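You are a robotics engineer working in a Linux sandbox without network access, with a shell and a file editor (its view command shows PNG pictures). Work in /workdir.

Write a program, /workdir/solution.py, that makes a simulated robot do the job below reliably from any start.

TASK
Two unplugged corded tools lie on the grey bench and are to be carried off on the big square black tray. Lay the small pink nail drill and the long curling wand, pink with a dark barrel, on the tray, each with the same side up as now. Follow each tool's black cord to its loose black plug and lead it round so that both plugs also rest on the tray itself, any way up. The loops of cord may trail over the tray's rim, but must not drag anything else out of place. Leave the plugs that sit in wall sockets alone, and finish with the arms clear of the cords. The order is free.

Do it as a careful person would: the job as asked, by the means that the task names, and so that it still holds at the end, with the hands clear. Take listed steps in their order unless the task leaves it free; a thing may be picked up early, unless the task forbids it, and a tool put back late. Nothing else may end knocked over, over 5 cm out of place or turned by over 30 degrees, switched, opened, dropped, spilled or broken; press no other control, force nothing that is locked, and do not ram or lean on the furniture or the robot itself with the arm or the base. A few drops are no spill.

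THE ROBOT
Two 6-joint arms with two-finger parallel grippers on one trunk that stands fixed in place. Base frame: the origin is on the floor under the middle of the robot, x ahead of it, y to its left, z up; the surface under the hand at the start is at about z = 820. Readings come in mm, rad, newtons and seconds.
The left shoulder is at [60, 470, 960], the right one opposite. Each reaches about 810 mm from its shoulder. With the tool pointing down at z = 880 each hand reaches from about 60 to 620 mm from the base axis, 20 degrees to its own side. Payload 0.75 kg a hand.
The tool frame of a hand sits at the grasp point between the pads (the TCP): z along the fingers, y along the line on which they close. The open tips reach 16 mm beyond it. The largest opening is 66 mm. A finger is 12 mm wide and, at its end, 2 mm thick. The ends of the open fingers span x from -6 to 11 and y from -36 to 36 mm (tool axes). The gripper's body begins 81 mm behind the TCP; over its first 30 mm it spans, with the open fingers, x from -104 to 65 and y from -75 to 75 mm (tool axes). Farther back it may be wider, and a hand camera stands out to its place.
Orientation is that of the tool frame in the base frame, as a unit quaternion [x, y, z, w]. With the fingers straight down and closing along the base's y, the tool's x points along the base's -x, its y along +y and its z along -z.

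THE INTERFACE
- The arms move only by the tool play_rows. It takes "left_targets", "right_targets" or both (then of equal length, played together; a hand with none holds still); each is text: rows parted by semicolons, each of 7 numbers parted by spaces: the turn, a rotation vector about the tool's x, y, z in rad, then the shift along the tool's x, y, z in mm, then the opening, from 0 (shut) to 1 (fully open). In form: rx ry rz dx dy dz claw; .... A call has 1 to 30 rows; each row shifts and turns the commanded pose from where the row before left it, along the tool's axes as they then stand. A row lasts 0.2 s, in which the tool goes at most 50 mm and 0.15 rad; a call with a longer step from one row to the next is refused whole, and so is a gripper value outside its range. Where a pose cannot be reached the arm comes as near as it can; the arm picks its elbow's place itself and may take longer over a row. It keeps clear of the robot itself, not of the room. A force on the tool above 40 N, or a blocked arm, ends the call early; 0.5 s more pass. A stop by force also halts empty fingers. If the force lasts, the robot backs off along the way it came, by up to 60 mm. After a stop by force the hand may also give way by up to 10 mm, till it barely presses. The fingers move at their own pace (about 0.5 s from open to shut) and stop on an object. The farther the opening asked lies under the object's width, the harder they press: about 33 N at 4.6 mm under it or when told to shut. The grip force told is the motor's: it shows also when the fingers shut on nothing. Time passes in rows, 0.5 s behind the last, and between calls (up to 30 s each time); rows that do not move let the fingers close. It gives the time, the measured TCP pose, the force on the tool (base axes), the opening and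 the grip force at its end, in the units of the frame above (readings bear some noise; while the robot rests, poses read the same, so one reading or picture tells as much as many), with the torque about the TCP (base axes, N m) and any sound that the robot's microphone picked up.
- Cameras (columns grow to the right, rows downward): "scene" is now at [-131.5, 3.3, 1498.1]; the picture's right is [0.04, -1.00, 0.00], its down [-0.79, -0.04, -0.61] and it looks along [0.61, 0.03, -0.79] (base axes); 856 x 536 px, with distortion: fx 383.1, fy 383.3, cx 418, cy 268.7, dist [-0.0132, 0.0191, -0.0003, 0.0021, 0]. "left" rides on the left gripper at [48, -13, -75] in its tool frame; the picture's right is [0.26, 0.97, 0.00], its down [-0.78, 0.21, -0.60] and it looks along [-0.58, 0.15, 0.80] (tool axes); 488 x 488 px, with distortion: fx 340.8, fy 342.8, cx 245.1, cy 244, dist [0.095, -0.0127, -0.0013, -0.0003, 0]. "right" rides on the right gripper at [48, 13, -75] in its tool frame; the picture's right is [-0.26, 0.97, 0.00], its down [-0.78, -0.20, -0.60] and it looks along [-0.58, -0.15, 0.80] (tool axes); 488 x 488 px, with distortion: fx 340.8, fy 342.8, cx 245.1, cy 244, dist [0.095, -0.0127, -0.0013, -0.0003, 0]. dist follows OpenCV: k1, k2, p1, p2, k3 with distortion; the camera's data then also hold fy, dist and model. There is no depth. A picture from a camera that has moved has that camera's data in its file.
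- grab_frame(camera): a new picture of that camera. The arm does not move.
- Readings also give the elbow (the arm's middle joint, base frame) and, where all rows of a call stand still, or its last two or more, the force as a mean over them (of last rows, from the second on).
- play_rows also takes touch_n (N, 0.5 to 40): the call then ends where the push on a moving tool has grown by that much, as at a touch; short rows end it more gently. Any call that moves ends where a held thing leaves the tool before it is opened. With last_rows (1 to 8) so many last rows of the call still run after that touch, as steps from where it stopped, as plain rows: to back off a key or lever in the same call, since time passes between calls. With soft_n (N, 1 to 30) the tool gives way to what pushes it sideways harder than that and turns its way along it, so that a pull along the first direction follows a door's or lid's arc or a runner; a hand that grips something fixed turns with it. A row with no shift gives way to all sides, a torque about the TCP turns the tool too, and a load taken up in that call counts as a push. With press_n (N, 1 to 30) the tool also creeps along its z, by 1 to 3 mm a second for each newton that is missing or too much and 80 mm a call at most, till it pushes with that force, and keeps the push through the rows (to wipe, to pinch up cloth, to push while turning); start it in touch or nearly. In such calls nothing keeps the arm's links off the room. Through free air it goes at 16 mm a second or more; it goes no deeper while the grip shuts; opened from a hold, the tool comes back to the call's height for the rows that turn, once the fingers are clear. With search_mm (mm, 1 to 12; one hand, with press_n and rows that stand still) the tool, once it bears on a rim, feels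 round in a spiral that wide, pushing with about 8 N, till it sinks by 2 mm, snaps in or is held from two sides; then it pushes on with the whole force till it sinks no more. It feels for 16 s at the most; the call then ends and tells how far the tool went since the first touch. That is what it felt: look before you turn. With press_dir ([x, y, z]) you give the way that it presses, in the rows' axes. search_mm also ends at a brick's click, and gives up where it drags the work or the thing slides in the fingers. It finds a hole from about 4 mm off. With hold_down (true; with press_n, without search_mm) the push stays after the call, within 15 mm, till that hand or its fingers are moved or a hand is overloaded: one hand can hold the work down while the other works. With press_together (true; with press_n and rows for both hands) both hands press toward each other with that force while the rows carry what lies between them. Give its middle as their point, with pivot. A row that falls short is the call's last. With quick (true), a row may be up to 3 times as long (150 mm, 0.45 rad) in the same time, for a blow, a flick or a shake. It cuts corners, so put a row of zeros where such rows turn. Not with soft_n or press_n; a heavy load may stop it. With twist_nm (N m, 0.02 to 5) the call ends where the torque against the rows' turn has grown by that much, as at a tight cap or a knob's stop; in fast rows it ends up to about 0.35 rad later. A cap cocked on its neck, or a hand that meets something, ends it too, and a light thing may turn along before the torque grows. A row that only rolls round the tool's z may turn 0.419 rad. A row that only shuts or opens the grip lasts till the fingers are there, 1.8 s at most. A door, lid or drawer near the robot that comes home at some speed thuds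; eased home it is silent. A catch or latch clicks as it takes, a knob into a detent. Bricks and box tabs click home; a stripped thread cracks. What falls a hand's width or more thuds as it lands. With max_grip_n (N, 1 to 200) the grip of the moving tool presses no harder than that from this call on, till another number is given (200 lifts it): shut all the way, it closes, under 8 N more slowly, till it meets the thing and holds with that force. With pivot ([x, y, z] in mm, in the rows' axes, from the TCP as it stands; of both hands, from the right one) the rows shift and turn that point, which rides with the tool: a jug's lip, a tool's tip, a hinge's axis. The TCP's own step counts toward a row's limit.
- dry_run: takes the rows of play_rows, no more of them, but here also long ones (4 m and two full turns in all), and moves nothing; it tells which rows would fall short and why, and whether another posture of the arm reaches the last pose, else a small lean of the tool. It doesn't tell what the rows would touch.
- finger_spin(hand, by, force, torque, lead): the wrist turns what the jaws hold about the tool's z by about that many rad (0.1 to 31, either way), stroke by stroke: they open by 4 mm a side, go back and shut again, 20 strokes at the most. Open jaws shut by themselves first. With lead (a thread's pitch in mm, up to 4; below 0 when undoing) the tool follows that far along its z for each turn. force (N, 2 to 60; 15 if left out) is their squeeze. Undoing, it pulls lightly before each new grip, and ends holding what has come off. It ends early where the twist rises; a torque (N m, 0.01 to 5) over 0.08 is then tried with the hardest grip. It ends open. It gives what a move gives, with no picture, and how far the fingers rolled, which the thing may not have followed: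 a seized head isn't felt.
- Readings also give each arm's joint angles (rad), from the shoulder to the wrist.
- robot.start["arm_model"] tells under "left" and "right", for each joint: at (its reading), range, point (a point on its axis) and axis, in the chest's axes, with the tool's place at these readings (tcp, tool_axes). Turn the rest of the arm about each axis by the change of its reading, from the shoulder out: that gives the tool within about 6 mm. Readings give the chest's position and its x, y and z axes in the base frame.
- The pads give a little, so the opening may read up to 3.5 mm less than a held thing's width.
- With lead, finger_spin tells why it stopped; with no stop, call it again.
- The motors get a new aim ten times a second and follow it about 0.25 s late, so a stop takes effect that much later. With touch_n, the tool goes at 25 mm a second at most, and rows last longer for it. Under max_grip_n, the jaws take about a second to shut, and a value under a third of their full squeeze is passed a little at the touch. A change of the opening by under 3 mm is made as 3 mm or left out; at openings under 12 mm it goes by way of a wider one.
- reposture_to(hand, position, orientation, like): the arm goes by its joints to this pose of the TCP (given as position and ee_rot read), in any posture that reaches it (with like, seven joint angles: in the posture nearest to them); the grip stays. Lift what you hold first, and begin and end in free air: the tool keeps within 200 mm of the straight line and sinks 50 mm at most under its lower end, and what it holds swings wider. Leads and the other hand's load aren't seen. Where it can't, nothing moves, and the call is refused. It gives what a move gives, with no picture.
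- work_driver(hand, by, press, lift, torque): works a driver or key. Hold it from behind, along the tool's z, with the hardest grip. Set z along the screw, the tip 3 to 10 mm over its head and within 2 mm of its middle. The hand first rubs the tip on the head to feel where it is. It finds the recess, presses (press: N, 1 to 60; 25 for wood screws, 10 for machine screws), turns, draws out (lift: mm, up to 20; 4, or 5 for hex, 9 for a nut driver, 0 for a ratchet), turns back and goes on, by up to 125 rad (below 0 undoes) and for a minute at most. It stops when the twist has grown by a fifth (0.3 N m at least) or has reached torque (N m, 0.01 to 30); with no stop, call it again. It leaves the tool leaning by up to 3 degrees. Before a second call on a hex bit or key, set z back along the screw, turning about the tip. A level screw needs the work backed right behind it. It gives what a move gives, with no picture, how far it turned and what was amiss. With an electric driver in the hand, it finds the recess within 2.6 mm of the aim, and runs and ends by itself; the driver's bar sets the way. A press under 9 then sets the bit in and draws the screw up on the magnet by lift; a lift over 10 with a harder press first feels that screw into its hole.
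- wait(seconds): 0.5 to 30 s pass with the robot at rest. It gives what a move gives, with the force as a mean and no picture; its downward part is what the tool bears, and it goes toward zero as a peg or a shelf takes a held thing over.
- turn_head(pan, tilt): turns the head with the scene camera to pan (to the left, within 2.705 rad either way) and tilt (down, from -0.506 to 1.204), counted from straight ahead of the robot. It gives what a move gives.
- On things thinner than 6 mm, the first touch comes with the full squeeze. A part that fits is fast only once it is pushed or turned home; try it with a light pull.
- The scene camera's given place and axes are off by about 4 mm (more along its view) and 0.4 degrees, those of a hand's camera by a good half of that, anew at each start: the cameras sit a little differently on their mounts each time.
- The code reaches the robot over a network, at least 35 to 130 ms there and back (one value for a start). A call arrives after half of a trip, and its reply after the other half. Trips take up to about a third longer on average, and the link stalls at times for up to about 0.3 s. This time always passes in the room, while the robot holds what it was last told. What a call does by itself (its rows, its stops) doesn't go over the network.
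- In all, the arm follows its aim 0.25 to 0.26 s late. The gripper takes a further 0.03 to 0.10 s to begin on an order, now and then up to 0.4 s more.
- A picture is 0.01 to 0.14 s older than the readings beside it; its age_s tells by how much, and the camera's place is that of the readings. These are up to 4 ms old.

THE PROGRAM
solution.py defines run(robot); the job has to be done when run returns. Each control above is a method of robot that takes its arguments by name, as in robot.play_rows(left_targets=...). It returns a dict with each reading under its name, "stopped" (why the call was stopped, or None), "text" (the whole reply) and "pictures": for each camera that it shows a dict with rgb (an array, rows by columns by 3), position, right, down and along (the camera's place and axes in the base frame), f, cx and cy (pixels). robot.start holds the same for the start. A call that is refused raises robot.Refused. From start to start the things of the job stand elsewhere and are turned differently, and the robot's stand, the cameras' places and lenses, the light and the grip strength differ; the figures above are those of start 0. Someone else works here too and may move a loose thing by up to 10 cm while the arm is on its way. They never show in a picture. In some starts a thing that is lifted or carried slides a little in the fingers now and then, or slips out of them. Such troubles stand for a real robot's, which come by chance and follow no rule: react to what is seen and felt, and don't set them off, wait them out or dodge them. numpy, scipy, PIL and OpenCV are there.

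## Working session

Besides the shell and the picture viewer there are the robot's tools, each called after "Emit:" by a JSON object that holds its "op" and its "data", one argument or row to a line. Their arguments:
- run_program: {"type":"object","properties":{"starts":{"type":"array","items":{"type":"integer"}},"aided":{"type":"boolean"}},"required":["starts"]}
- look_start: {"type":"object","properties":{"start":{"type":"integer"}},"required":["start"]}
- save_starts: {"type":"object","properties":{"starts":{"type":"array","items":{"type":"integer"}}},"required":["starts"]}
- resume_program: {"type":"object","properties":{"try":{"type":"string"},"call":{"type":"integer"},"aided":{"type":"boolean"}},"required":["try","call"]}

Start 0 reads:
time_s: 0.0
left_position: [334.5, 115.4, 1038.7]
left_ee_rot: [0.0, 1.0, 0.006, -0.005]
left_force: [0.0, 0.3, 0.0]
left_torque: [0.0, -0.02, -0.04]
left_grip_width: 65.9
left_gripper_force: 0.1
left_joint angles: [0.911, 0.323, 0.0, 1.204, 0.002, 1.63, 0.911]
left_elbow: [153.0, 349.9, 1226.0]
right_position: [302.4, -185.9, 1125.4]
right_ee_rot: [0.0, 1.0, -0.004, -0.004]
right_force: [-0.2, -0.1, -1.0]
right_torque: [0.02, -0.01, -0.03]
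right_grip_width: 65.9
right_gripper_force: 0.1
right_joint angles: [0.864, 0.082, 0.0, 1.248, 0.002, 1.822, 0.864]
right_elbow: [115.1, -405.9, 1253.9]
chest position: [-0.1, 0.1, 960.1]
chest axes: [[1.0, 0.0, 0.0], [0.0, 1.0, 0.0], [0.0, 0.0, 1.0]]
head pan, tilt: [0.044, 0.913]
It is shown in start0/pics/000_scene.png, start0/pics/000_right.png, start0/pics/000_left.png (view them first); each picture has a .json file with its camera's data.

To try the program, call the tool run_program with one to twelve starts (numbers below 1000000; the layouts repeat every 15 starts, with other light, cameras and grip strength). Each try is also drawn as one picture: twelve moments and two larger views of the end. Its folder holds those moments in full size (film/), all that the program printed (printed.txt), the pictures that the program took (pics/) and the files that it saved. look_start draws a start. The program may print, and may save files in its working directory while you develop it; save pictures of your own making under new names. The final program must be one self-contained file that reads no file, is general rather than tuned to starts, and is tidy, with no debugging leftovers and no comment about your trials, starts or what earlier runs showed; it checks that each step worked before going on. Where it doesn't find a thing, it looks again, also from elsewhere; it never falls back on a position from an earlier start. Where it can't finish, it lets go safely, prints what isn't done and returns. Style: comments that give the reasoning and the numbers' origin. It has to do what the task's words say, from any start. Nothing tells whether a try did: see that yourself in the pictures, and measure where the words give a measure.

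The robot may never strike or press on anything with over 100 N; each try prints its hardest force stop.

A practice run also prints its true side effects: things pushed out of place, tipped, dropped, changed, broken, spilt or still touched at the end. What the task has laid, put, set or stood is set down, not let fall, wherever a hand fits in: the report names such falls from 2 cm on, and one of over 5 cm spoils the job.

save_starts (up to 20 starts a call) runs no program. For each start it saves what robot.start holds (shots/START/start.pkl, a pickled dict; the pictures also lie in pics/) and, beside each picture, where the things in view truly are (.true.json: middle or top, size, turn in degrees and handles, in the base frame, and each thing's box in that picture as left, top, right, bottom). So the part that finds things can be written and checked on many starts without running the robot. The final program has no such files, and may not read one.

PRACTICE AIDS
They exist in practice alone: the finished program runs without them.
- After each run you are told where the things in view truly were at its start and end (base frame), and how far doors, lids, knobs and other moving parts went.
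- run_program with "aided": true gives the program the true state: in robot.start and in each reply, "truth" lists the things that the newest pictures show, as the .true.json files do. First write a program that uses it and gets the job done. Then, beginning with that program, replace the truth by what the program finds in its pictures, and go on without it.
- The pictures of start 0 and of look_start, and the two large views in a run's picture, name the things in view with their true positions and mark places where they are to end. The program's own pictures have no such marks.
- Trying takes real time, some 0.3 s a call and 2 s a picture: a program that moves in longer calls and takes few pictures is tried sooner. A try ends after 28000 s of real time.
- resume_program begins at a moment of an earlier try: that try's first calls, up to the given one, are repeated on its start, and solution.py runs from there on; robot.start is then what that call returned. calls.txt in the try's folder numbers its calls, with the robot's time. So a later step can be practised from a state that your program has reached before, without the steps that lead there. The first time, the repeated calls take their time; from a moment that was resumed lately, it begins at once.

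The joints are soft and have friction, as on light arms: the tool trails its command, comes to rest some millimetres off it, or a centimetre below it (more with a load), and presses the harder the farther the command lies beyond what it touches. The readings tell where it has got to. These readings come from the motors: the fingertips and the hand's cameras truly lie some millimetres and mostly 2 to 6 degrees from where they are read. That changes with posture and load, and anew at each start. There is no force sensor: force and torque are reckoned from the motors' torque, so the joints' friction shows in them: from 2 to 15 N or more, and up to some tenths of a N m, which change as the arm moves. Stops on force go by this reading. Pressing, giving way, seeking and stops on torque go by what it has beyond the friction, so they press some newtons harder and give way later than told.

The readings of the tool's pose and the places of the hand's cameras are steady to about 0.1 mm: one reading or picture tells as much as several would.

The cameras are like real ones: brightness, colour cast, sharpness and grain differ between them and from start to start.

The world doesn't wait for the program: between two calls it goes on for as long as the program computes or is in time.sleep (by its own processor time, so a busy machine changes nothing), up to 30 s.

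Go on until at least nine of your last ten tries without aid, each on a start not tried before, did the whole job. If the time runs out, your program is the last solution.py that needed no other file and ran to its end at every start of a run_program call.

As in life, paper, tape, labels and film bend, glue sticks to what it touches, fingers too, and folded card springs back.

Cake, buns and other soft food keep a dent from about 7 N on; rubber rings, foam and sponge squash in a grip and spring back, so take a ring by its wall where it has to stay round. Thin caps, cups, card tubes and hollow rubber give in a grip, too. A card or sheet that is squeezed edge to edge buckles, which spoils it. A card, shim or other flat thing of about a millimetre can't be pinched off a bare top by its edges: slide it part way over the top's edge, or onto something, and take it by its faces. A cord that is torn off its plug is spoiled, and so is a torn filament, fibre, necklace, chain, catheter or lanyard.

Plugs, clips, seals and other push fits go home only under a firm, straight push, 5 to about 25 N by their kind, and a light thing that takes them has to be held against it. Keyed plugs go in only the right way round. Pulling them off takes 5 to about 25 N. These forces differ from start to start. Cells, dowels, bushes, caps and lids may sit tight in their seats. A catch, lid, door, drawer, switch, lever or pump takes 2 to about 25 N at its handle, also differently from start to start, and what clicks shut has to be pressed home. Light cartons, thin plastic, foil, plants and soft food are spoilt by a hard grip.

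```bash
cd /workdir; ls -laR . | head -50; cat start0/pics/*.json; nproc; python3 -c "import cv2, scipy, numpy; print(cv2.__version__, scipy.__version__, numpy.__version__)"; pip list 2>/dev/null
```

```text
.:
total 16
drwxr-xr-x  4 agent agent 4096 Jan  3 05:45 .
drwxr-xr-x 22 root  root  4096 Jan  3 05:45 ..
drwxr-xr-x  2 agent agent 4096 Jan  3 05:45 pics
drwxr-xr-x  3 agent agent 4096 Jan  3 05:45 start0

./pics:
total 8
drwxr-xr-x 2 agent agent 4096 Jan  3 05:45 .
drwxr-xr-x 4 agent agent 4096 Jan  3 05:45 ..

./start0:
total 12
drwxr-xr-x 3 agent agent 4096 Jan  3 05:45 .
drwxr-xr-x 4 agent agent 4096 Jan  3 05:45 ..
drwxr-xr-x 2 agent agent 4096 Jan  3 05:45 pics

./start0/pics:
total 1312
drwxr-xr-x 2 agent agent   4096 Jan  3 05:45 .
drwxr-xr-x 3 agent agent   4096 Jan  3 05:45 ..
-rw-r--r-- 1 agent agent    275 Jan  1  1970 000_left.json
-rw-r--r-- 1 agent agent 338334 Jan  1  1970 000_left.png
-rw-r--r-- 1 agent agent    277 Jan  1  1970 000_right.json
-rw-r--r-- 1 agent agent 349260 Jan  1  1970 000_right.png
-rw-r--r-- 1 agent agent    270 Jan  1  1970 000_scene.json
-rw-r--r-- 1 agent agent 628990 Jan  1  1970 000_scene.png
{"position": [286.2, 102.9, 1114.7], "right": [-0.2554, 0.9668, 0.0126], "down": [0.7816, 0.1988, 0.5912], "along": [0.5691, 0.1609, -0.8064], "f": 340.8, "cx": 245.1, "cy": 244.0, "fy": 342.8, "dist": [0.095, -0.0127, -0.0013, -0.0003, 0], "model": "radial", "age_s": 0.111}{"position": [254.5, -173.6, 1200.6], "right": [0.2556, 0.9668, -0.0097], "down": [0.7794, -0.2001, 0.5938], "along": [0.572, -0.1593, -0.8046], "f": 340.8, "cx": 245.1, "cy": 244.0, "fy": 342.8, "dist": [0.095, -0.0127, -0.0013, -0.0003, 0], "model": "radial", "age_s": 0.082}{"position": [-131.5, 3.3, 1498.1], "right": [0.0442, -0.999, 0.0], "down": [-0.7904, -0.035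, -0.6116], "along": [0.611, 0.027, -0.7912], "f": 383.1, "cx": 418.0, "cy": 268.7, "fy": 383.3, "dist": [-0.0132, 0.0191, -0.0003, 0.0021, 0], "model": "radial", "age_s": 0.091}2
4.12.0 1.16.1 2.3.5
```

View /workdir/start0/pics/000_scene.png

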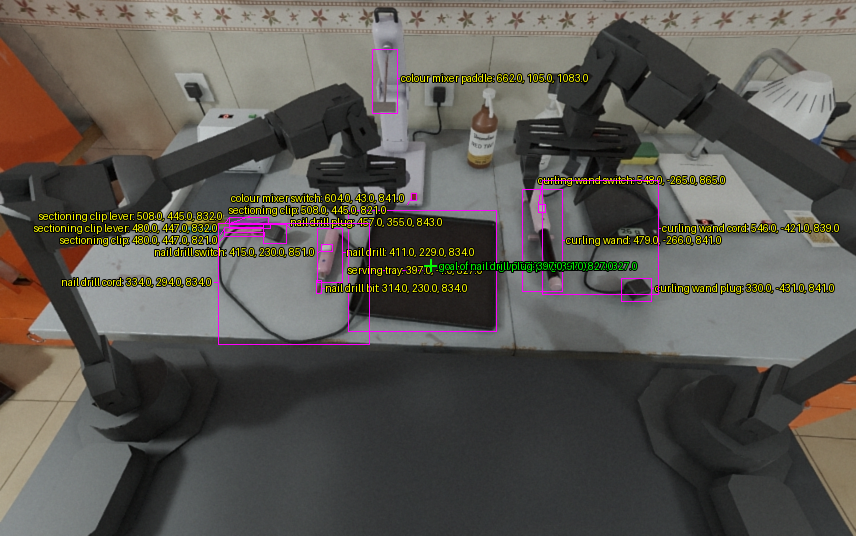

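View /workdir/start0/pics/000_right.png

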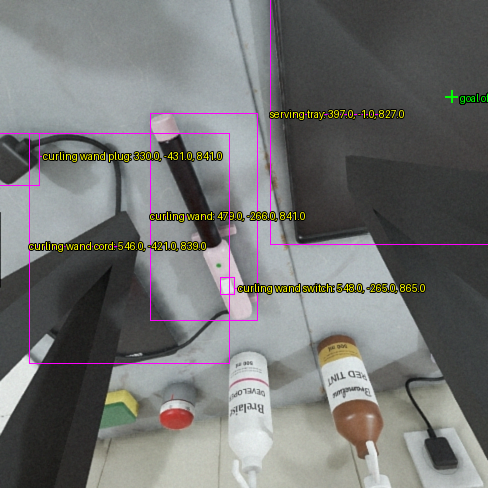

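View /workdir/start0/pics/000_left.png

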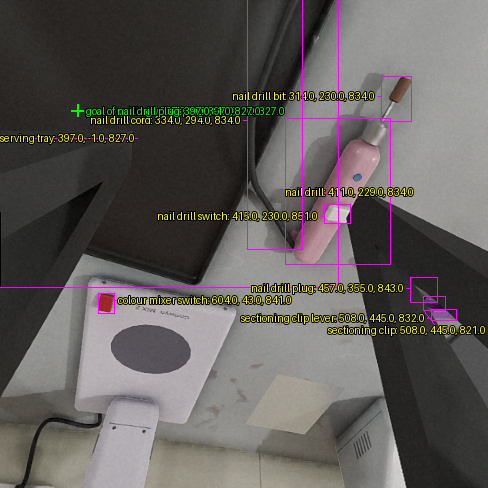

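Emit:
{"op": "save_starts", "data": {
  "starts": [0,1,2,3,4,5,6,7,8,9,10,11,12,13,14]
}}

```text
shots/0: start.pkl, pics/000_scene.true.json, pics/000_right.true.json, pics/000_left.true.json
shots/1: start.pkl, pics/000_scene.true.json, pics/000_right.true.json, pics/000_left.true.json
shots/2: start.pkl, pics/000_scene.true.json, pics/000_right.true.json, pics/000_left.true.json
shots/3: start.pkl, pics/000_scene.true.json, pics/000_right.true.json, pics/000_left.true.json
shots/4: start.pkl, pics/000_scene.true.json, pics/000_right.true.json, pics/000_left.true.json
shots/5: start.pkl, pics/000_scene.true.json, pics/000_right.true.json, pics/000_left.true.json
shots/6: start.pkl, pics/000_scene.true.json, pics/000_right.true.json, pics/000_left.true.json
shots/7: start.pkl, pics/000_scene.true.json, pics/000_right.true.json, pics/000_left.true.json
shots/8: start.pkl, pics/000_scene.true.json, pics/000_right.true.json, pics/000_left.true.json
shots/9: start.pkl, pics/000_scene.true.json, pics/000_right.true.json, pics/000_left.true.json
shots/10: start.pkl, pics/000_scene.true.json, pics/000_right.true.json, pics/000_left.true.json
shots/11: start.pkl, pics/000_scene.true.json, pics/000_right.true.json, pics/000_left.true.json
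shots/12: start.pkl, pics/000_scene.true.json, pics/000_right.true.json, pics/000_left.true.json
shots/13: start.pkl, pics/000_scene.true.json, pics/000_right.true.json, pics/000_left.true.json
shots/14: start.pkl, pics/000_scene.true.json, pics/000_right.true.json, pics/000_left.true.json
```

```bash
cd /workdir; ls -R shots | head -40; cat shots/0/pics/*scene*.true.json; python3 -c "
import pickle
d=pickle.load(open('shots/0/start.pkl','rb'))
for k,v in d.items():
    if k=='pictures':
        for c,p in v.items(): print(c,{a:(b if a!='rgb' else b.shape) for a,b in p.items()})
    else: print(k,repr(v))
"
```

```text
shots:
0
1
10
11
12
13
14
2
3
4
5
6
7
8
9

shots/0:
pics
start.pkl

shots/0/pics:
000_left.json
000_left.png
000_left.true.json
000_right.json
000_right.png
000_right.true.json
000_scene.json
000_scene.png
000_scene.true.json

shots/1:
pics
start.pkl

shots/1/pics:
000_left.json
000_left.png
000_left.true.json
{"time_s": 0.0, "things": [{"name": "nail drill", "centre": [411.0, 229.0, 834.0], "size": [147.0, 40.0, 28.0], "yaw": 179.0, "tilt": 0, "foot_top_z": [820.0, 848.0], "box": [317, 228, 342, 282]}, {"name": "serving tray", "centre": [397.0, -1.0, 827.0], "size": [300.0, 300.0, 14.0], "yaw": -95.0, "tilt": 0, "foot_top_z": [820.0, 834.0], "box": [348, 210, 496, 331]}, {"name": "curling wand", "centre": [479.0, -266.0, 841.0], "size": [60.0, 300.0, 42.0], "yaw": -89.0, "tilt": 0, "foot_top_z": [820.0, 862.0], "box": [522, 189, 562, 291]}, {"name": "curling wand plug", "centre": [330.0, -431.0, 841.0], "size": [36.0, 40.0, 43.0], "yaw": -161.0, "tilt": 1, "foot_top_z": [820.0, 863.0], "box": [621, 278, 651, 301]}, {"name": "nail drill plug", "centre": [457.0, 355.0, 843.0], "size": [36.0, 40.0, 43.0], "yaw": 157.0, "tilt": 27, "foot_top_z": [812.0, 874.0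], "box": [263, 224, 286, 243]}, {"name": "nail drill switch", "centre": [415.0, 230.0, 851.0], "handles": [[415.0, 230.0, 855.0]], "moves": "turns", "axis": [1.0, -0.01, 0.0], "pivot": [415.0, 229.0, 848.0], "now": -12.0, "shut_open": [-12.0, 12.0], "box": [321, 244, 332, 251]}, {"name": "nail drill bit", "centre": [314.0, 230.0, 834.0], "moves": "turns", "axis": [-1.0, 0.01, 0.0], "pivot": [330.0, 230.0, 834.0], "now": -0.0, "shut_open": [0.0, 360.0], "box": [316, 280, 321, 293]}, {"name": "nail drill cord", "centre": [334.0, 294.0, 834.0], "corners": [[470.0, 452.0, 847.0], [310.0, 435.0, 826.0], [229.0, 161.0, 828.0], [424.0, 158.0, 834.0]], "top_z": 851.0, "box": [218, 223, 369, 344]}, {"name": "colour mixer paddle", "centre": [662.0, 105.0, 1083.0], "moves": "turns", "axis": [0.87, 0.0, 0.5], "pivot": [690.0, 105.0, 1099.0], "now": 0.0, "shut_open": [0.0, 360.0], "box": [372, 49, 397, 113]}, {"name": "colour mixer switch", "centre": [604.0, 43.0, 841.0], "handles": [[604.0, 43.0, 845.0]], "moves": "turns", "axis": [0.0, 1.0, 0.0], "pivot": [605.0, 43.0, 838.0], "now": -12.0, "shut_open": [-12.0, 12.0], "box": [411, 193, 416, 200]}, {"name": "curling wand switch", "centre": [548.0, -265.0, 865.0], "handles": [[548.0, -265.0, 869.0]], "moves": "turns", "axis": [-0.01, 1.0, 0.0], "pivot": [549.0, -265.0, 862.0], "now": -12.0, "shut_open": [-12.0, 12.0], "box": [538, 204, 545, 212]}, {"name": "sectioning clip lever", "centre": [480.0, 447.0, 832.0], "handles": [[478.0, 403.0, 841.0]], "moves": "turns", "axis": [1.0, -0.05, 0.0], "pivot": [479.0, 425.0, 831.0], "now": -0.0, "shut_open": [0.0, 30.0], "box": [224, 227, 263, 232]}, {"name": "sectioning clip", "centre": [480.0, 447.0, 821.0], "size": [100.0, 13.0, 3.0], "yaw": -93.0, "tilt": 0, "foot_top_z": [820.0, 823.0],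 "box": [224, 232, 264, 236]}, {"name": "sectioning clip lever", "centre": [508.0, 445.0, 832.0], "handles": [[508.0, 401.0, 841.0]], "moves": "turns", "axis": [1.0, -0.01, 0.0], "pivot": [508.0, 423.0, 831.0], "now": -0.0, "shut_open": [0.0, 30.0], "box": [229, 217, 268, 224]}, {"name": "sectioning clip", "centre": [508.0, 445.0, 821.0], "size": [100.0, 13.0, 3.0], "yaw": -91.0, "tilt": 0, "foot_top_z": [820.0, 823.0], "box": [229, 223, 270, 228]}, {"name": "curling wand cord", "centre": [546.0, -421.0, 839.0], "corners": [[629.0, -265.0, 845.0], [327.0, -363.0, 841.0], [568.0, -556.0, 841.0], [670.0, -496.0, 842.0]], "top_z": 853.0, "box": [542, 180, 658, 294]}]}stopped None
text 'time_s: 0.0\nleft_position: [334.5, 115.4, 1038.7]\nleft_ee_rot: [0.0, 1.0, 0.006, -0.005]\nleft_force: [0.0, 0.3, 0.0]\nleft_torque: [0.0, -0.02, -0.04]\nleft_grip_width: 65.9\nleft_gripper_force: 0.1\nleft_joint angles: [0.911, 0.323, 0.0, 1.204, 0.002, 1.63, 0.911]\nleft_elbow: [153.0, 349.9, 1226.0]\nright_position: [302.4, -185.9, 1125.4]\nright_ee_rot: [0.0, 1.0, -0.004, -0.004]\nright_force: [-0.2, -0.1, -1.0]\nright_torque: [0.02, -0.01, -0.03]\nright_grip_width: 65.9\nright_gripper_force: 0.1\nright_joint angles: [0.864, 0.082, 0.0, 1.248, 0.002, 1.822, 0.864]\nright_elbow: [115.1, -405.9, 1253.9]\nchest position: [-0.1, 0.1, 960.1]\nchest axes: [[1.0, 0.0, 0.0], [0.0, 1.0, 0.0], [0.0, 0.0, 1.0]]\nhead pan, tilt: [0.044, 0.913]'
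time_s 0.0
left_position [334.5, 115.4, 1038.7]
left_ee_rot [0.0, 1.0, 0.006, -0.005]
left_force [0.0, 0.3, 0.0]
left_torque [0.0, -0.02, -0.04]
left_grip_width 65.9
left_gripper_force 0.1
left_joint angles [0.911, 0.323, 0.0, 1.204, 0.002, 1.63, 0.911]
left_elbow [153.0, 349.9, 1226.0]
right_position [302.4, -185.9, 1125.4]
right_ee_rot [0.0, 1.0, -0.004, -0.004]
right_force [-0.2, -0.1, -1.0]
right_torque [0.02, -0.01, -0.03]
right_grip_width 65.9
right_gripper_force 0.1
right_joint angles [0.864, 0.082, 0.0, 1.248, 0.002, 1.822, 0.864]
right_elbow [115.1, -405.9, 1253.9]
chest position [-0.1, 0.1, 960.1]
chest axes [[1.0, 0.0, 0.0], [0.0, 1.0, 0.0], [0.0, 0.0, 1.0]]
head pan, tilt [0.044, 0.913]
scene {'position': array([-131.5,    3.3, 1498.1]), 'right': array([ 0.0442, -0.999 ,  0.    ]), 'down': array([-0.7904, -0.035 , -0.6116]), 'along': array([ 0.611 ,  0.027 , -0.7912]), 'f': 383.1, 'cx': 418.0, 'cy': 268.7, 'fy': 383.3, 'dist': array([-0.0132,  0.0191, -0.0003,  0.0021,  0.    ]), 'model': 'radial', 'age_s': 0.091, 'rgb': (536, 856, 3)}
right {'position': array([ 254.5, -173.6, 1200.6]), 'right': array([ 0.2556,  0.9668, -0.0097]), 'down': array([ 0.7794, -0.2001,  0.5938]), 'along': array([ 0.572 , -0.1593, -0.8046]), 'f': 340.8, 'cx': 245.1, 'cy': 244.0, 'fy': 342.8, 'dist': array([ 0.095 , -0.0127, -0.0013, -0.0003,  0.    ]), 'model': 'radial', 'age_s': 0.082, 'rgb': (488, 488, 3)}
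left {'position': array([ 286.2,  102.9, 1114.7]), 'right': array([-0.2554,  0.9668,  0.0126]), 'down': array([0.7816, 0.1988, 0.5912]), 'along': array([ 0.5691,  0.1609, -0.8064]), 'f': 340.8, 'cx': 245.1, 'cy': 244.0, 'fy': 342.8, 'dist': array([ 0.095 , -0.0127, -0.0013, -0.0003,  0.    ]), 'model': 'radial', 'age_s': 0.111, 'rgb': (488, 488, 3)}
arm_model {'left': {'at': [0.91124, 0.32323, 0.00017, 1.20463, 0.00227, 1.63014, 0.91019], 'range': [[-3.05433, 3.05433], [-1.81514, 1.22173], [0.0, 0.0], [0.03491, 3.10669], [-3.05433, 3.05433], [-1.8326, 2.19911], [-3.05433, 3.05433]], 'point': [[60.0, 470.0, -48.0], [60.0, 470.0, 0.0], [60.0, 470.0, 0.0], [153.0, 350.1, 265.6], [275.4, 192.2, 274.2], [336.6, 113.2, 278.5], [335.4, 114.4, 173.7]], 'axis': [[0.0, 0.0, -1.0], [0.7903, 0.6128, 0.0], [0.0, 0.0, 0.0], [0.7903, 0.6128, 0.0], [-0.6122, 0.7895, -0.043], [0.7903, 0.6127, -0.0023], [0.0118, -0.0115, 0.9999]], 'slides': [False, False, False, False, False, False, False], 'tcp': [334.4, 115.5, 78.8], 'tool_axes': [[-0.9999, 0.0002, 0.011], [0.0004, 0.9999, 0.0115], [-0.011, 0.0115, -0.9999]]}, 'right': {'at': [0.86429, 0.08273, 0.0, 1.24843, 0.00105, 1.82143, 0.86324], 'range': [[-3.05433, 3.05433], [-1.81514, 1.22173], [0.0, 0.0], [0.03491, 3.10669], [-3.05433, 3.05433], [-1.8326, 2.19911], [-3.05433, 3.05433]], 'point': [[60.0, -470.0, -48.1], [60.0, -470.0, 0.0], [60.0, -470.0, 0.0], [114.6, -406.0, 294.1], [240.7, -258.2, 341.5], [303.8, -184.3, 365.3], [303.0, -185.1, 260.5]], 'axis': [[0.0, 0.0, 1.0], [-0.7606, 0.6492, 0.0], [0.0, 0.0, 0.0], [-0.7606, 0.6492, 0.0], [0.6306, 0.7389, 0.2373], [-0.7608, 0.649, 0.001], [-0.008, -0.0078, -0.9999]], 'slides': [False, False, False, False, False, False, False], 'tcp': [302.3, -185.9, 165.5], 'tool_axes': [[-1.0, -0.0004,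 0.0072], [-0.0005, 1.0, -0.0078], [-0.0072, -0.0078, -0.9999]]}}
```

```bash
cd /workdir; mkdir -p dev view; cat > dev/mont.py <<'E'
import pickle,cv2,numpy as np,json
ims=[]
for s in range(15):
    d=pickle.load(open(f'shots/{s}/start.pkl','rb'))
    im=d['pictures']['scene']['rgb'][:,:,::-1].copy()
    cv2.putText(im,str(s),(10,30),0,1,(0,255,255),2)
    print(s,im.shape,d['pictures']['scene']['position'],d['head pan, tilt'],d['pictures']['scene']['f'],d['left_position'],d['right_position'],d['chest position'], d['pictures']['left']['f'],d['pictures']['left']['rgb'].shape)
    ims.append(cv2.resize(im,(856,536))[:440])
    t=json.load(open(f'shots/{s}/pics/000_scene.true.json'))
    for th in sorted(t['things'],key=lambda t:t['name']):
        if 'size' in th: print('   ',th['name'],th['centre'],th['size'],th['yaw'],th['tilt'],th['foot_top_z'])
ims.append(ims[0]*0)
for k in range(4):
    a=ims[4*k:4*k+4]
    cv2.imwrite(f'view/m{k}.png',np.vstack([np.hstack(a[:2]),np.hstack(a[2:])]))
E
python3 dev/mont.py
```

```text
0 (536, 856, 3) [-131.5    3.3 1498.1] [0.044, 0.913] 383.1 [334.5, 115.4, 1038.7] [302.4, -185.9, 1125.4] [-0.1, 0.1, 960.1] 340.8 (488, 488, 3)
    curling wand [479.0, -266.0, 841.0] [60.0, 300.0, 42.0] -89.0 0 [820.0, 862.0]
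    curling wand plug [330.0, -431.0, 841.0] [36.0, 40.0, 43.0] -161.0 1 [820.0, 863.0]
    nail drill [411.0, 229.0, 834.0] [147.0, 40.0, 28.0] 179.0 0 [820.0, 848.0]
    nail drill plug [457.0, 355.0, 843.0] [36.0, 40.0, 43.0] 157.0 27 [812.0, 874.0]
    sectioning clip [480.0, 447.0, 821.0] [100.0, 13.0, 3.0] -93.0 0 [820.0, 823.0]
    sectioning clip [508.0, 445.0, 821.0] [100.0, 13.0, 3.0] -91.0 0 [820.0, 823.0]
    serving tray [397.0, -1.0, 827.0] [300.0, 300.0, 14.0] -95.0 0 [820.0, 834.0]
1 (536, 856, 3) [-122.8   -7.2 1512.5] [-0.086, 0.733] 442.3 [329.2, 130.8, 1014.2] [310.8, -170.3, 1071.5] [0.1, 0.0, 959.9] 340.8 (488, 488, 3)
    curling wand [516.0, -247.0, 841.0] [60.0, 300.0, 42.0] -101.0 0 [820.0, 862.0]
    curling wand plug [251.0, -285.0, 841.0] [36.0, 40.0, 43.0] -10.0 4 [819.0, 864.0]
    nail drill [390.0, 294.0, 834.0] [147.0, 40.0, 28.0] -101.0 0 [820.0, 848.0]
    nail drill plug [477.0, 198.0, 841.0] [36.0, 40.0, 43.0] -130.0 2 [819.0, 864.0]
    sectioning clip [480.0, 495.0, 821.0] [100.0, 13.0, 3.0] -93.0 0 [820.0, 823.0]
    serving tray [420.0, 0.0, 827.0] [300.0, 300.0, 14.0] 0.0 0 [820.0, 834.0]
2 (536, 856, 3) [-137.     5.3 1491.7] [0.077, 1.002] 320.2 [326.2, 139.3, 1013.4] [260.5, -128.0, 1086.3] [-0.0, -0.1, 960.2] 340.8 (488, 488, 3)
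    curling wand [363.0, -347.0, 841.0] [60.0, 300.0, 42.0] 162.0 0 [820.0, 862.0]
    curling wand plug [222.0, -385.0, 841.0] [36.0, 40.0, 43.0] -50.0 45 [807.0, 875.0]
    nail drill [296.0, 354.0, 834.0] [147.0, 40.0, 28.0] 163.0 0 [820.0, 848.0]
    nail drill plug [598.0, 341.0, 841.0] [36.0, 40.0, 43.0] 130.0 4 [818.0, 864.0]
    serving tray [389.0, 96.0, 827.0] [300.0, 300.0, 14.0] 102.0 0 [820.0, 834.0]
3 (536, 856, 3) [-122.2   -7.5 1513.8] [-0.089, 0.719] 353.5 [315.4, 162.2, 1098.4] [326.0, -138.1, 1013.7] [-0.0, 0.2, 960.1] 340.8 (488, 488, 3)
    colour scale [640.0, -375.0, 829.0] [170.0, 220.0, 18.0] -90.0 0 [820.0, 838.0]
    curling wand [476.0, -178.0, 841.0] [60.0, 300.0, 42.0] -87.0 0 [820.0, 862.0]
    curling wand plug [471.0, -346.0, 841.0] [36.0, 40.0, 43.0] -28.0 15 [815.0, 867.0]
    nail drill [341.0, 296.0, 834.0] [147.0, 40.0, 28.0] 92.0 0 [820.0, 848.0]
    nail drill plug [695.0, 342.0, 841.0] [36.0, 40.0, 43.0] -94.0 3 [819.0, 864.0]
    serving tray [439.0, 44.0, 827.0] [300.0, 300.0, 14.0] 177.0 0 [820.0, 834.0]
4 (536, 856, 3) [-120.6  -10.7 1510.9] [-0.124, 0.73] 357.6 [345.4, 78.8, 1012.0] [369.3, -194.8, 1013.1] [0.1, 0.0, 960.2] 340.8 (488, 488, 3)
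    colour scale [640.0, -475.0, 829.0] [170.0, 220.0, 18.0] -90.0 0 [820.0, 838.0]
    curling wand [566.0, -336.0, 841.0] [60.0, 300.0, 42.0] 88.0 0 [820.0, 862.0]
    curling wand plug [355.0, -335.0, 841.0] [36.0, 40.0, 43.0] -47.0 23 [812.0, 870.0]
    nail drill [444.0, 230.0, 834.0] [147.0, 40.0, 28.0] -18.0 0 [820.0, 848.0]
    nail drill plug [611.0, 242.0, 841.0] [36.0, 40.0, 43.0] -133.0 5 [818.0, 865.0]
    serving tray [418.0, -17.0, 827.0] [300.0, 300.0, 14.0] 171.0 0 [820.0, 834.0]
5 (536, 856, 3) [-125.9   -7.7 1506.9] [-0.094, 0.801] 391.0 [377.0, 181.0, 1012.9] [324.9, -141.1, 1013.9] [0.1, -0.1, 960.0] 340.8 (488, 488, 3)
    curling wand [420.0, -231.0, 841.0] [60.0, 300.0, 42.0] 91.0 0 [820.0, 862.0]
    curling wand plug [490.0, -398.0, 841.0] [36.0, 40.0, 43.0] 72.0 5 [818.0, 865.0]
    nail drill [427.0, 368.0, 834.0] [147.0, 40.0, 28.0] -37.0 0 [820.0, 848.0]
    nail drill plug [639.0, 341.0, 841.0] [36.0, 40.0, 43.0] -18.0 3 [819.0, 864.0]
    sectioning clip [530.0, 495.0, 821.0] [100.0, 13.0, 3.0] -93.0 0 [820.0, 823.0]
    sectioning clip [558.0, 495.0, 821.0] [100.0, 13.0, 3.0] -91.0 0 [820.0, 823.0]
    serving tray [419.0, 10.0, 827.0] [300.0, 300.0, 14.0] -20.0 0 [820.0, 834.0]
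6 (536, 856, 3) [-139.3  -10.1 1489.7] [-0.147, 1.03] 396.4 [321.7, 147.7, 1014.2] [342.5, -88.8, 1012.5] [0.2, 0.0, 959.9] 340.8 (488, 488, 3)
    colour scale [640.0, -375.0, 829.0] [170.0, 220.0, 18.0] -90.0 0 [820.0, 838.0]
    curling wand [494.0, -230.0, 841.0] [60.0, 300.0, 42.0] 93.0 0 [820.0, 862.0]
    curling wand plug [454.0, -403.0, 841.0] [36.0, 40.0, 43.0] 27.0 1 [820.0, 863.0]
    nail drill [399.0, 325.0, 834.0] [147.0, 40.0, 28.0] -158.0 0 [820.0, 848.0]
    nail drill plug [654.0, 386.0, 841.0] [36.0, 40.0, 43.0] 94.0 1 [820.0, 863.0]
    serving tray [363.0, 46.0, 827.0] [300.0, 300.0, 14.0] -88.0 0 [820.0, 834.0]
7 (536, 856, 3) [-131.9    3.1 1497.5] [0.042, 0.92] 435.9 [323.4, 146.4, 1035.9] [277.4, -85.2, 1057.0] [0.0, 0.1, 959.8] 340.8 (488, 488, 3)
    curling wand [360.0, -282.0, 841.0] [60.0, 300.0, 42.0] 52.0 0 [820.0, 862.0]
    curling wand plug [377.0, -443.0, 841.0] [36.0, 40.0, 43.0] 115.0 10 [817.0, 866.0]
    nail drill [394.0, 388.0, 834.0] [147.0, 40.0, 28.0] -164.0 0 [820.0, 848.0]
    nail drill plug [543.0, 421.0, 841.0] [36.0, 40.0, 43.0] 73.0 5 [818.0, 865.0]
    serving tray [399.0, 112.0, 827.0] [300.0, 300.0, 14.0] 9.0 0 [820.0, 834.0]
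8 (536, 856, 3) [-124.8   -9.7 1509.1] [-0.119, 0.773] 360.5 [321.9, 147.4, 1034.6] [338.3, -101.7, 1012.4] [-0.1, 0.1, 960.1] 340.8 (488, 488, 3)
    curling wand [357.0, -197.0, 841.0] [60.0, 300.0, 42.0] -91.0 0 [820.0, 862.0]
    curling wand plug [466.0, -303.0, 841.0] [36.0, 40.0, 43.0] -171.0 1 [820.0, 863.0]
    nail drill [367.0, 238.0, 834.0] [147.0, 40.0, 28.0] -11.0 0 [820.0, 848.0]
    nail drill plug [613.0, 338.0, 841.0] [36.0, 40.0, 43.0] -135.0 9 [817.0, 866.0]
    sectioning clip [480.0, 495.0, 821.0] [100.0, 13.0, 3.0] -93.0 0 [820.0, 823.0]
    serving tray [420.0, 0.0, 827.0] [300.0, 300.0, 14.0] 0.0 0 [820.0, 834.0]
9 (536, 856, 3) [-140.   -18.1 1490.8] [-0.264, 1.014] 436.4 [347.7, 68.9, 1036.9] [323.2, -266.2, 1118.4] [-0.0, 0.1, 959.9] 340.8 (488, 488, 3)
    colour mixer [720.0, 105.0, 921.0] [170.0, 270.0, 202.0] -90.0 0 [820.0, 1022.0]
    colour scale [590.0, -475.0, 829.0] [170.0, 220.0, 18.0] -90.0 0 [820.0, 838.0]
    curling wand [416.0, -298.0, 841.0] [60.0, 300.0, 42.0] -103.0 0 [820.0, 862.0]
    curling wand plug [269.0, -442.0, 841.0] [36.0, 40.0, 43.0] -141.0 1 [820.0, 863.0]
    nail drill [290.0, 179.0, 834.0] [147.0, 40.0, 28.0] 150.0 0 [820.0, 848.0]
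    nail drill plug [457.0, 213.0, 841.0] [36.0, 40.0, 43.0] -146.0 52 [808.0, 874.0]
    serving tray [420.0, -50.0, 827.0] [300.0, 300.0, 14.0] 0.0 0 [820.0, 834.0]
10 (536, 856, 3) [-123.3    5.2 1511.4] [0.061, 0.747] 356.7 [333.3, 253.4, 1048.4] [281.9, -70.9, 1083.9] [0.1, 0.1, 960.0] 340.8 (488, 488, 3)
    curling wand [453.0, -167.0, 841.0] [60.0, 300.0, 42.0] -76.0 0 [820.0, 862.0]
    curling wand plug [442.0, -337.0, 841.0] [36.0, 40.0, 43.0] -107.0 1 [820.0, 863.0]
    nail drill [366.0, 445.0, 834.0] [147.0, 40.0, 28.0] -108.0 0 [820.0, 848.0]
    nail drill plug [544.0, 456.0, 841.0] [36.0, 40.0, 43.0] 13.0 7 [818.0, 865.0]
    sectioning clip [530.0, 545.0, 821.0] [100.0, 13.0, 3.0] -93.0 0 [820.0, 823.0]
    sectioning clip [558.0, 545.0, 821.0] [100.0, 13.0, 3.0] -91.0 0 [820.0, 823.0]
    serving tray [443.0, 84.0, 827.0] [300.0, 300.0, 14.0] 1.0 0 [820.0, 834.0]
11 (536, 856, 3) [-1.3360e+02  3.0000e-01  1.4952e+03] [0.005, 0.951] 351.1 [266.5, 115.1, 1077.4] [279.4, -79.1, 1079.1] [0.1, -0.0, 959.9] 340.8 (488, 488, 3)
    curling wand [527.0, -258.0, 841.0] [60.0, 300.0, 42.0] -90.0 0 [820.0, 862.0]
    curling wand plug [434.0, -334.0, 841.0] [36.0, 40.0, 43.0] -91.0 1 [820.0, 863.0]
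    nail drill [416.0, 317.0, 834.0] [147.0, 40.0, 28.0] 95.0 0 [820.0, 848.0]
    nail drill plug [638.0, 377.0, 841.0] [36.0, 40.0, 43.0] -170.0 1 [819.0, 863.0]
    serving tray [398.0, 46.0, 827.0] [300.0, 300.0, 14.0] 173.0 0 [820.0, 834.0]
12 (536, 856, 3) [-139.8   15.7 1490.3] [0.229, 1.021] 447.6 [391.5, 218.7, 1013.0] [280.0, -75.7, 1071.4] [0.0, 0.1, 960.0] 340.8 (488, 488, 3)
    curling wand [376.0, -188.0, 843.0] [60.0, 300.0, 42.0] 85.0 6 [806.0, 879.0]
    curling wand plug [269.0, -314.0, 841.0] [36.0, 40.0, 43.0] 101.0 5 [818.0, 865.0]
    nail drill [430.0, 249.0, 834.0] [147.0, 40.0, 28.0] 4.0 0 [820.0, 848.0]
    nail drill plug [489.0, 471.0, 839.0] [36.0, 40.0, 43.0] 17.0 29 [811.0, 868.0]
    sectioning clip [530.0, 545.0, 821.0] [100.0, 13.0, 3.0] -93.0 0 [820.0, 823.0]
    sectioning clip [558.0, 545.0, 821.0] [100.0, 13.0, 3.0] -91.0 0 [820.0, 823.0]
    serving tray [470.0, 50.0, 827.0] [300.0, 300.0, 14.0] 0.0 0 [820.0, 834.0]
13 (536, 856, 3) [-130.5    8.1 1500. ] [0.106, 0.888] 331.3 [271.9, 102.5, 1074.4] [321.7, -147.7, 1012.7] [-0.1, -0.0, 960.1] 340.8 (488, 488, 3)
    colour scale [590.0, -425.0, 829.0] [170.0, 220.0, 18.0] -90.0 0 [820.0, 838.0]
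    curling wand [395.0, -295.0, 841.0] [60.0, 300.0, 42.0] -173.0 0 [820.0, 862.0]
    curling wand plug [284.0, -254.0, 839.0] [36.0, 40.0, 43.0] 28.0 42 [806.0, 873.0]
    nail drill [290.0, 289.0, 834.0] [147.0, 40.0, 28.0] 155.0 0 [820.0, 848.0]
    nail drill plug [646.0, 369.0, 841.0] [36.0, 40.0, 43.0] -107.0 2 [819.0, 864.0]
    serving tray [395.0, 33.0, 827.0] [300.0, 300.0, 14.0] 3.0 0 [820.0, 834.0]
14 (536, 856, 3) [-133.8  -12.3 1496.4] [-0.168, 0.935] 329.9 [328.3, 133.3, 1036.4] [311.4, -167.3, 1071.9] [0.0, -0.1, 959.8] 340.8 (488, 488, 3)
    curling wand [508.0, -273.0, 841.0] [60.0, 300.0, 42.0] -84.0 0 [820.0, 862.0]
    curling wand plug [469.0, -438.0, 841.0] [36.0, 40.0, 43.0] 67.0 0 [820.0, 863.0]
    nail drill [353.0, 254.0, 834.0] [147.0, 40.0, 28.0] 105.0 0 [820.0, 848.0]
    nail drill plug [544.0, 376.0, 841.0] [36.0, 40.0, 43.0] -113.0 7 [818.0, 865.0]
    serving tray [470.0, 0.0, 827.0] [300.0, 300.0, 14.0] 0.0 0 [820.0, 834.0]
```

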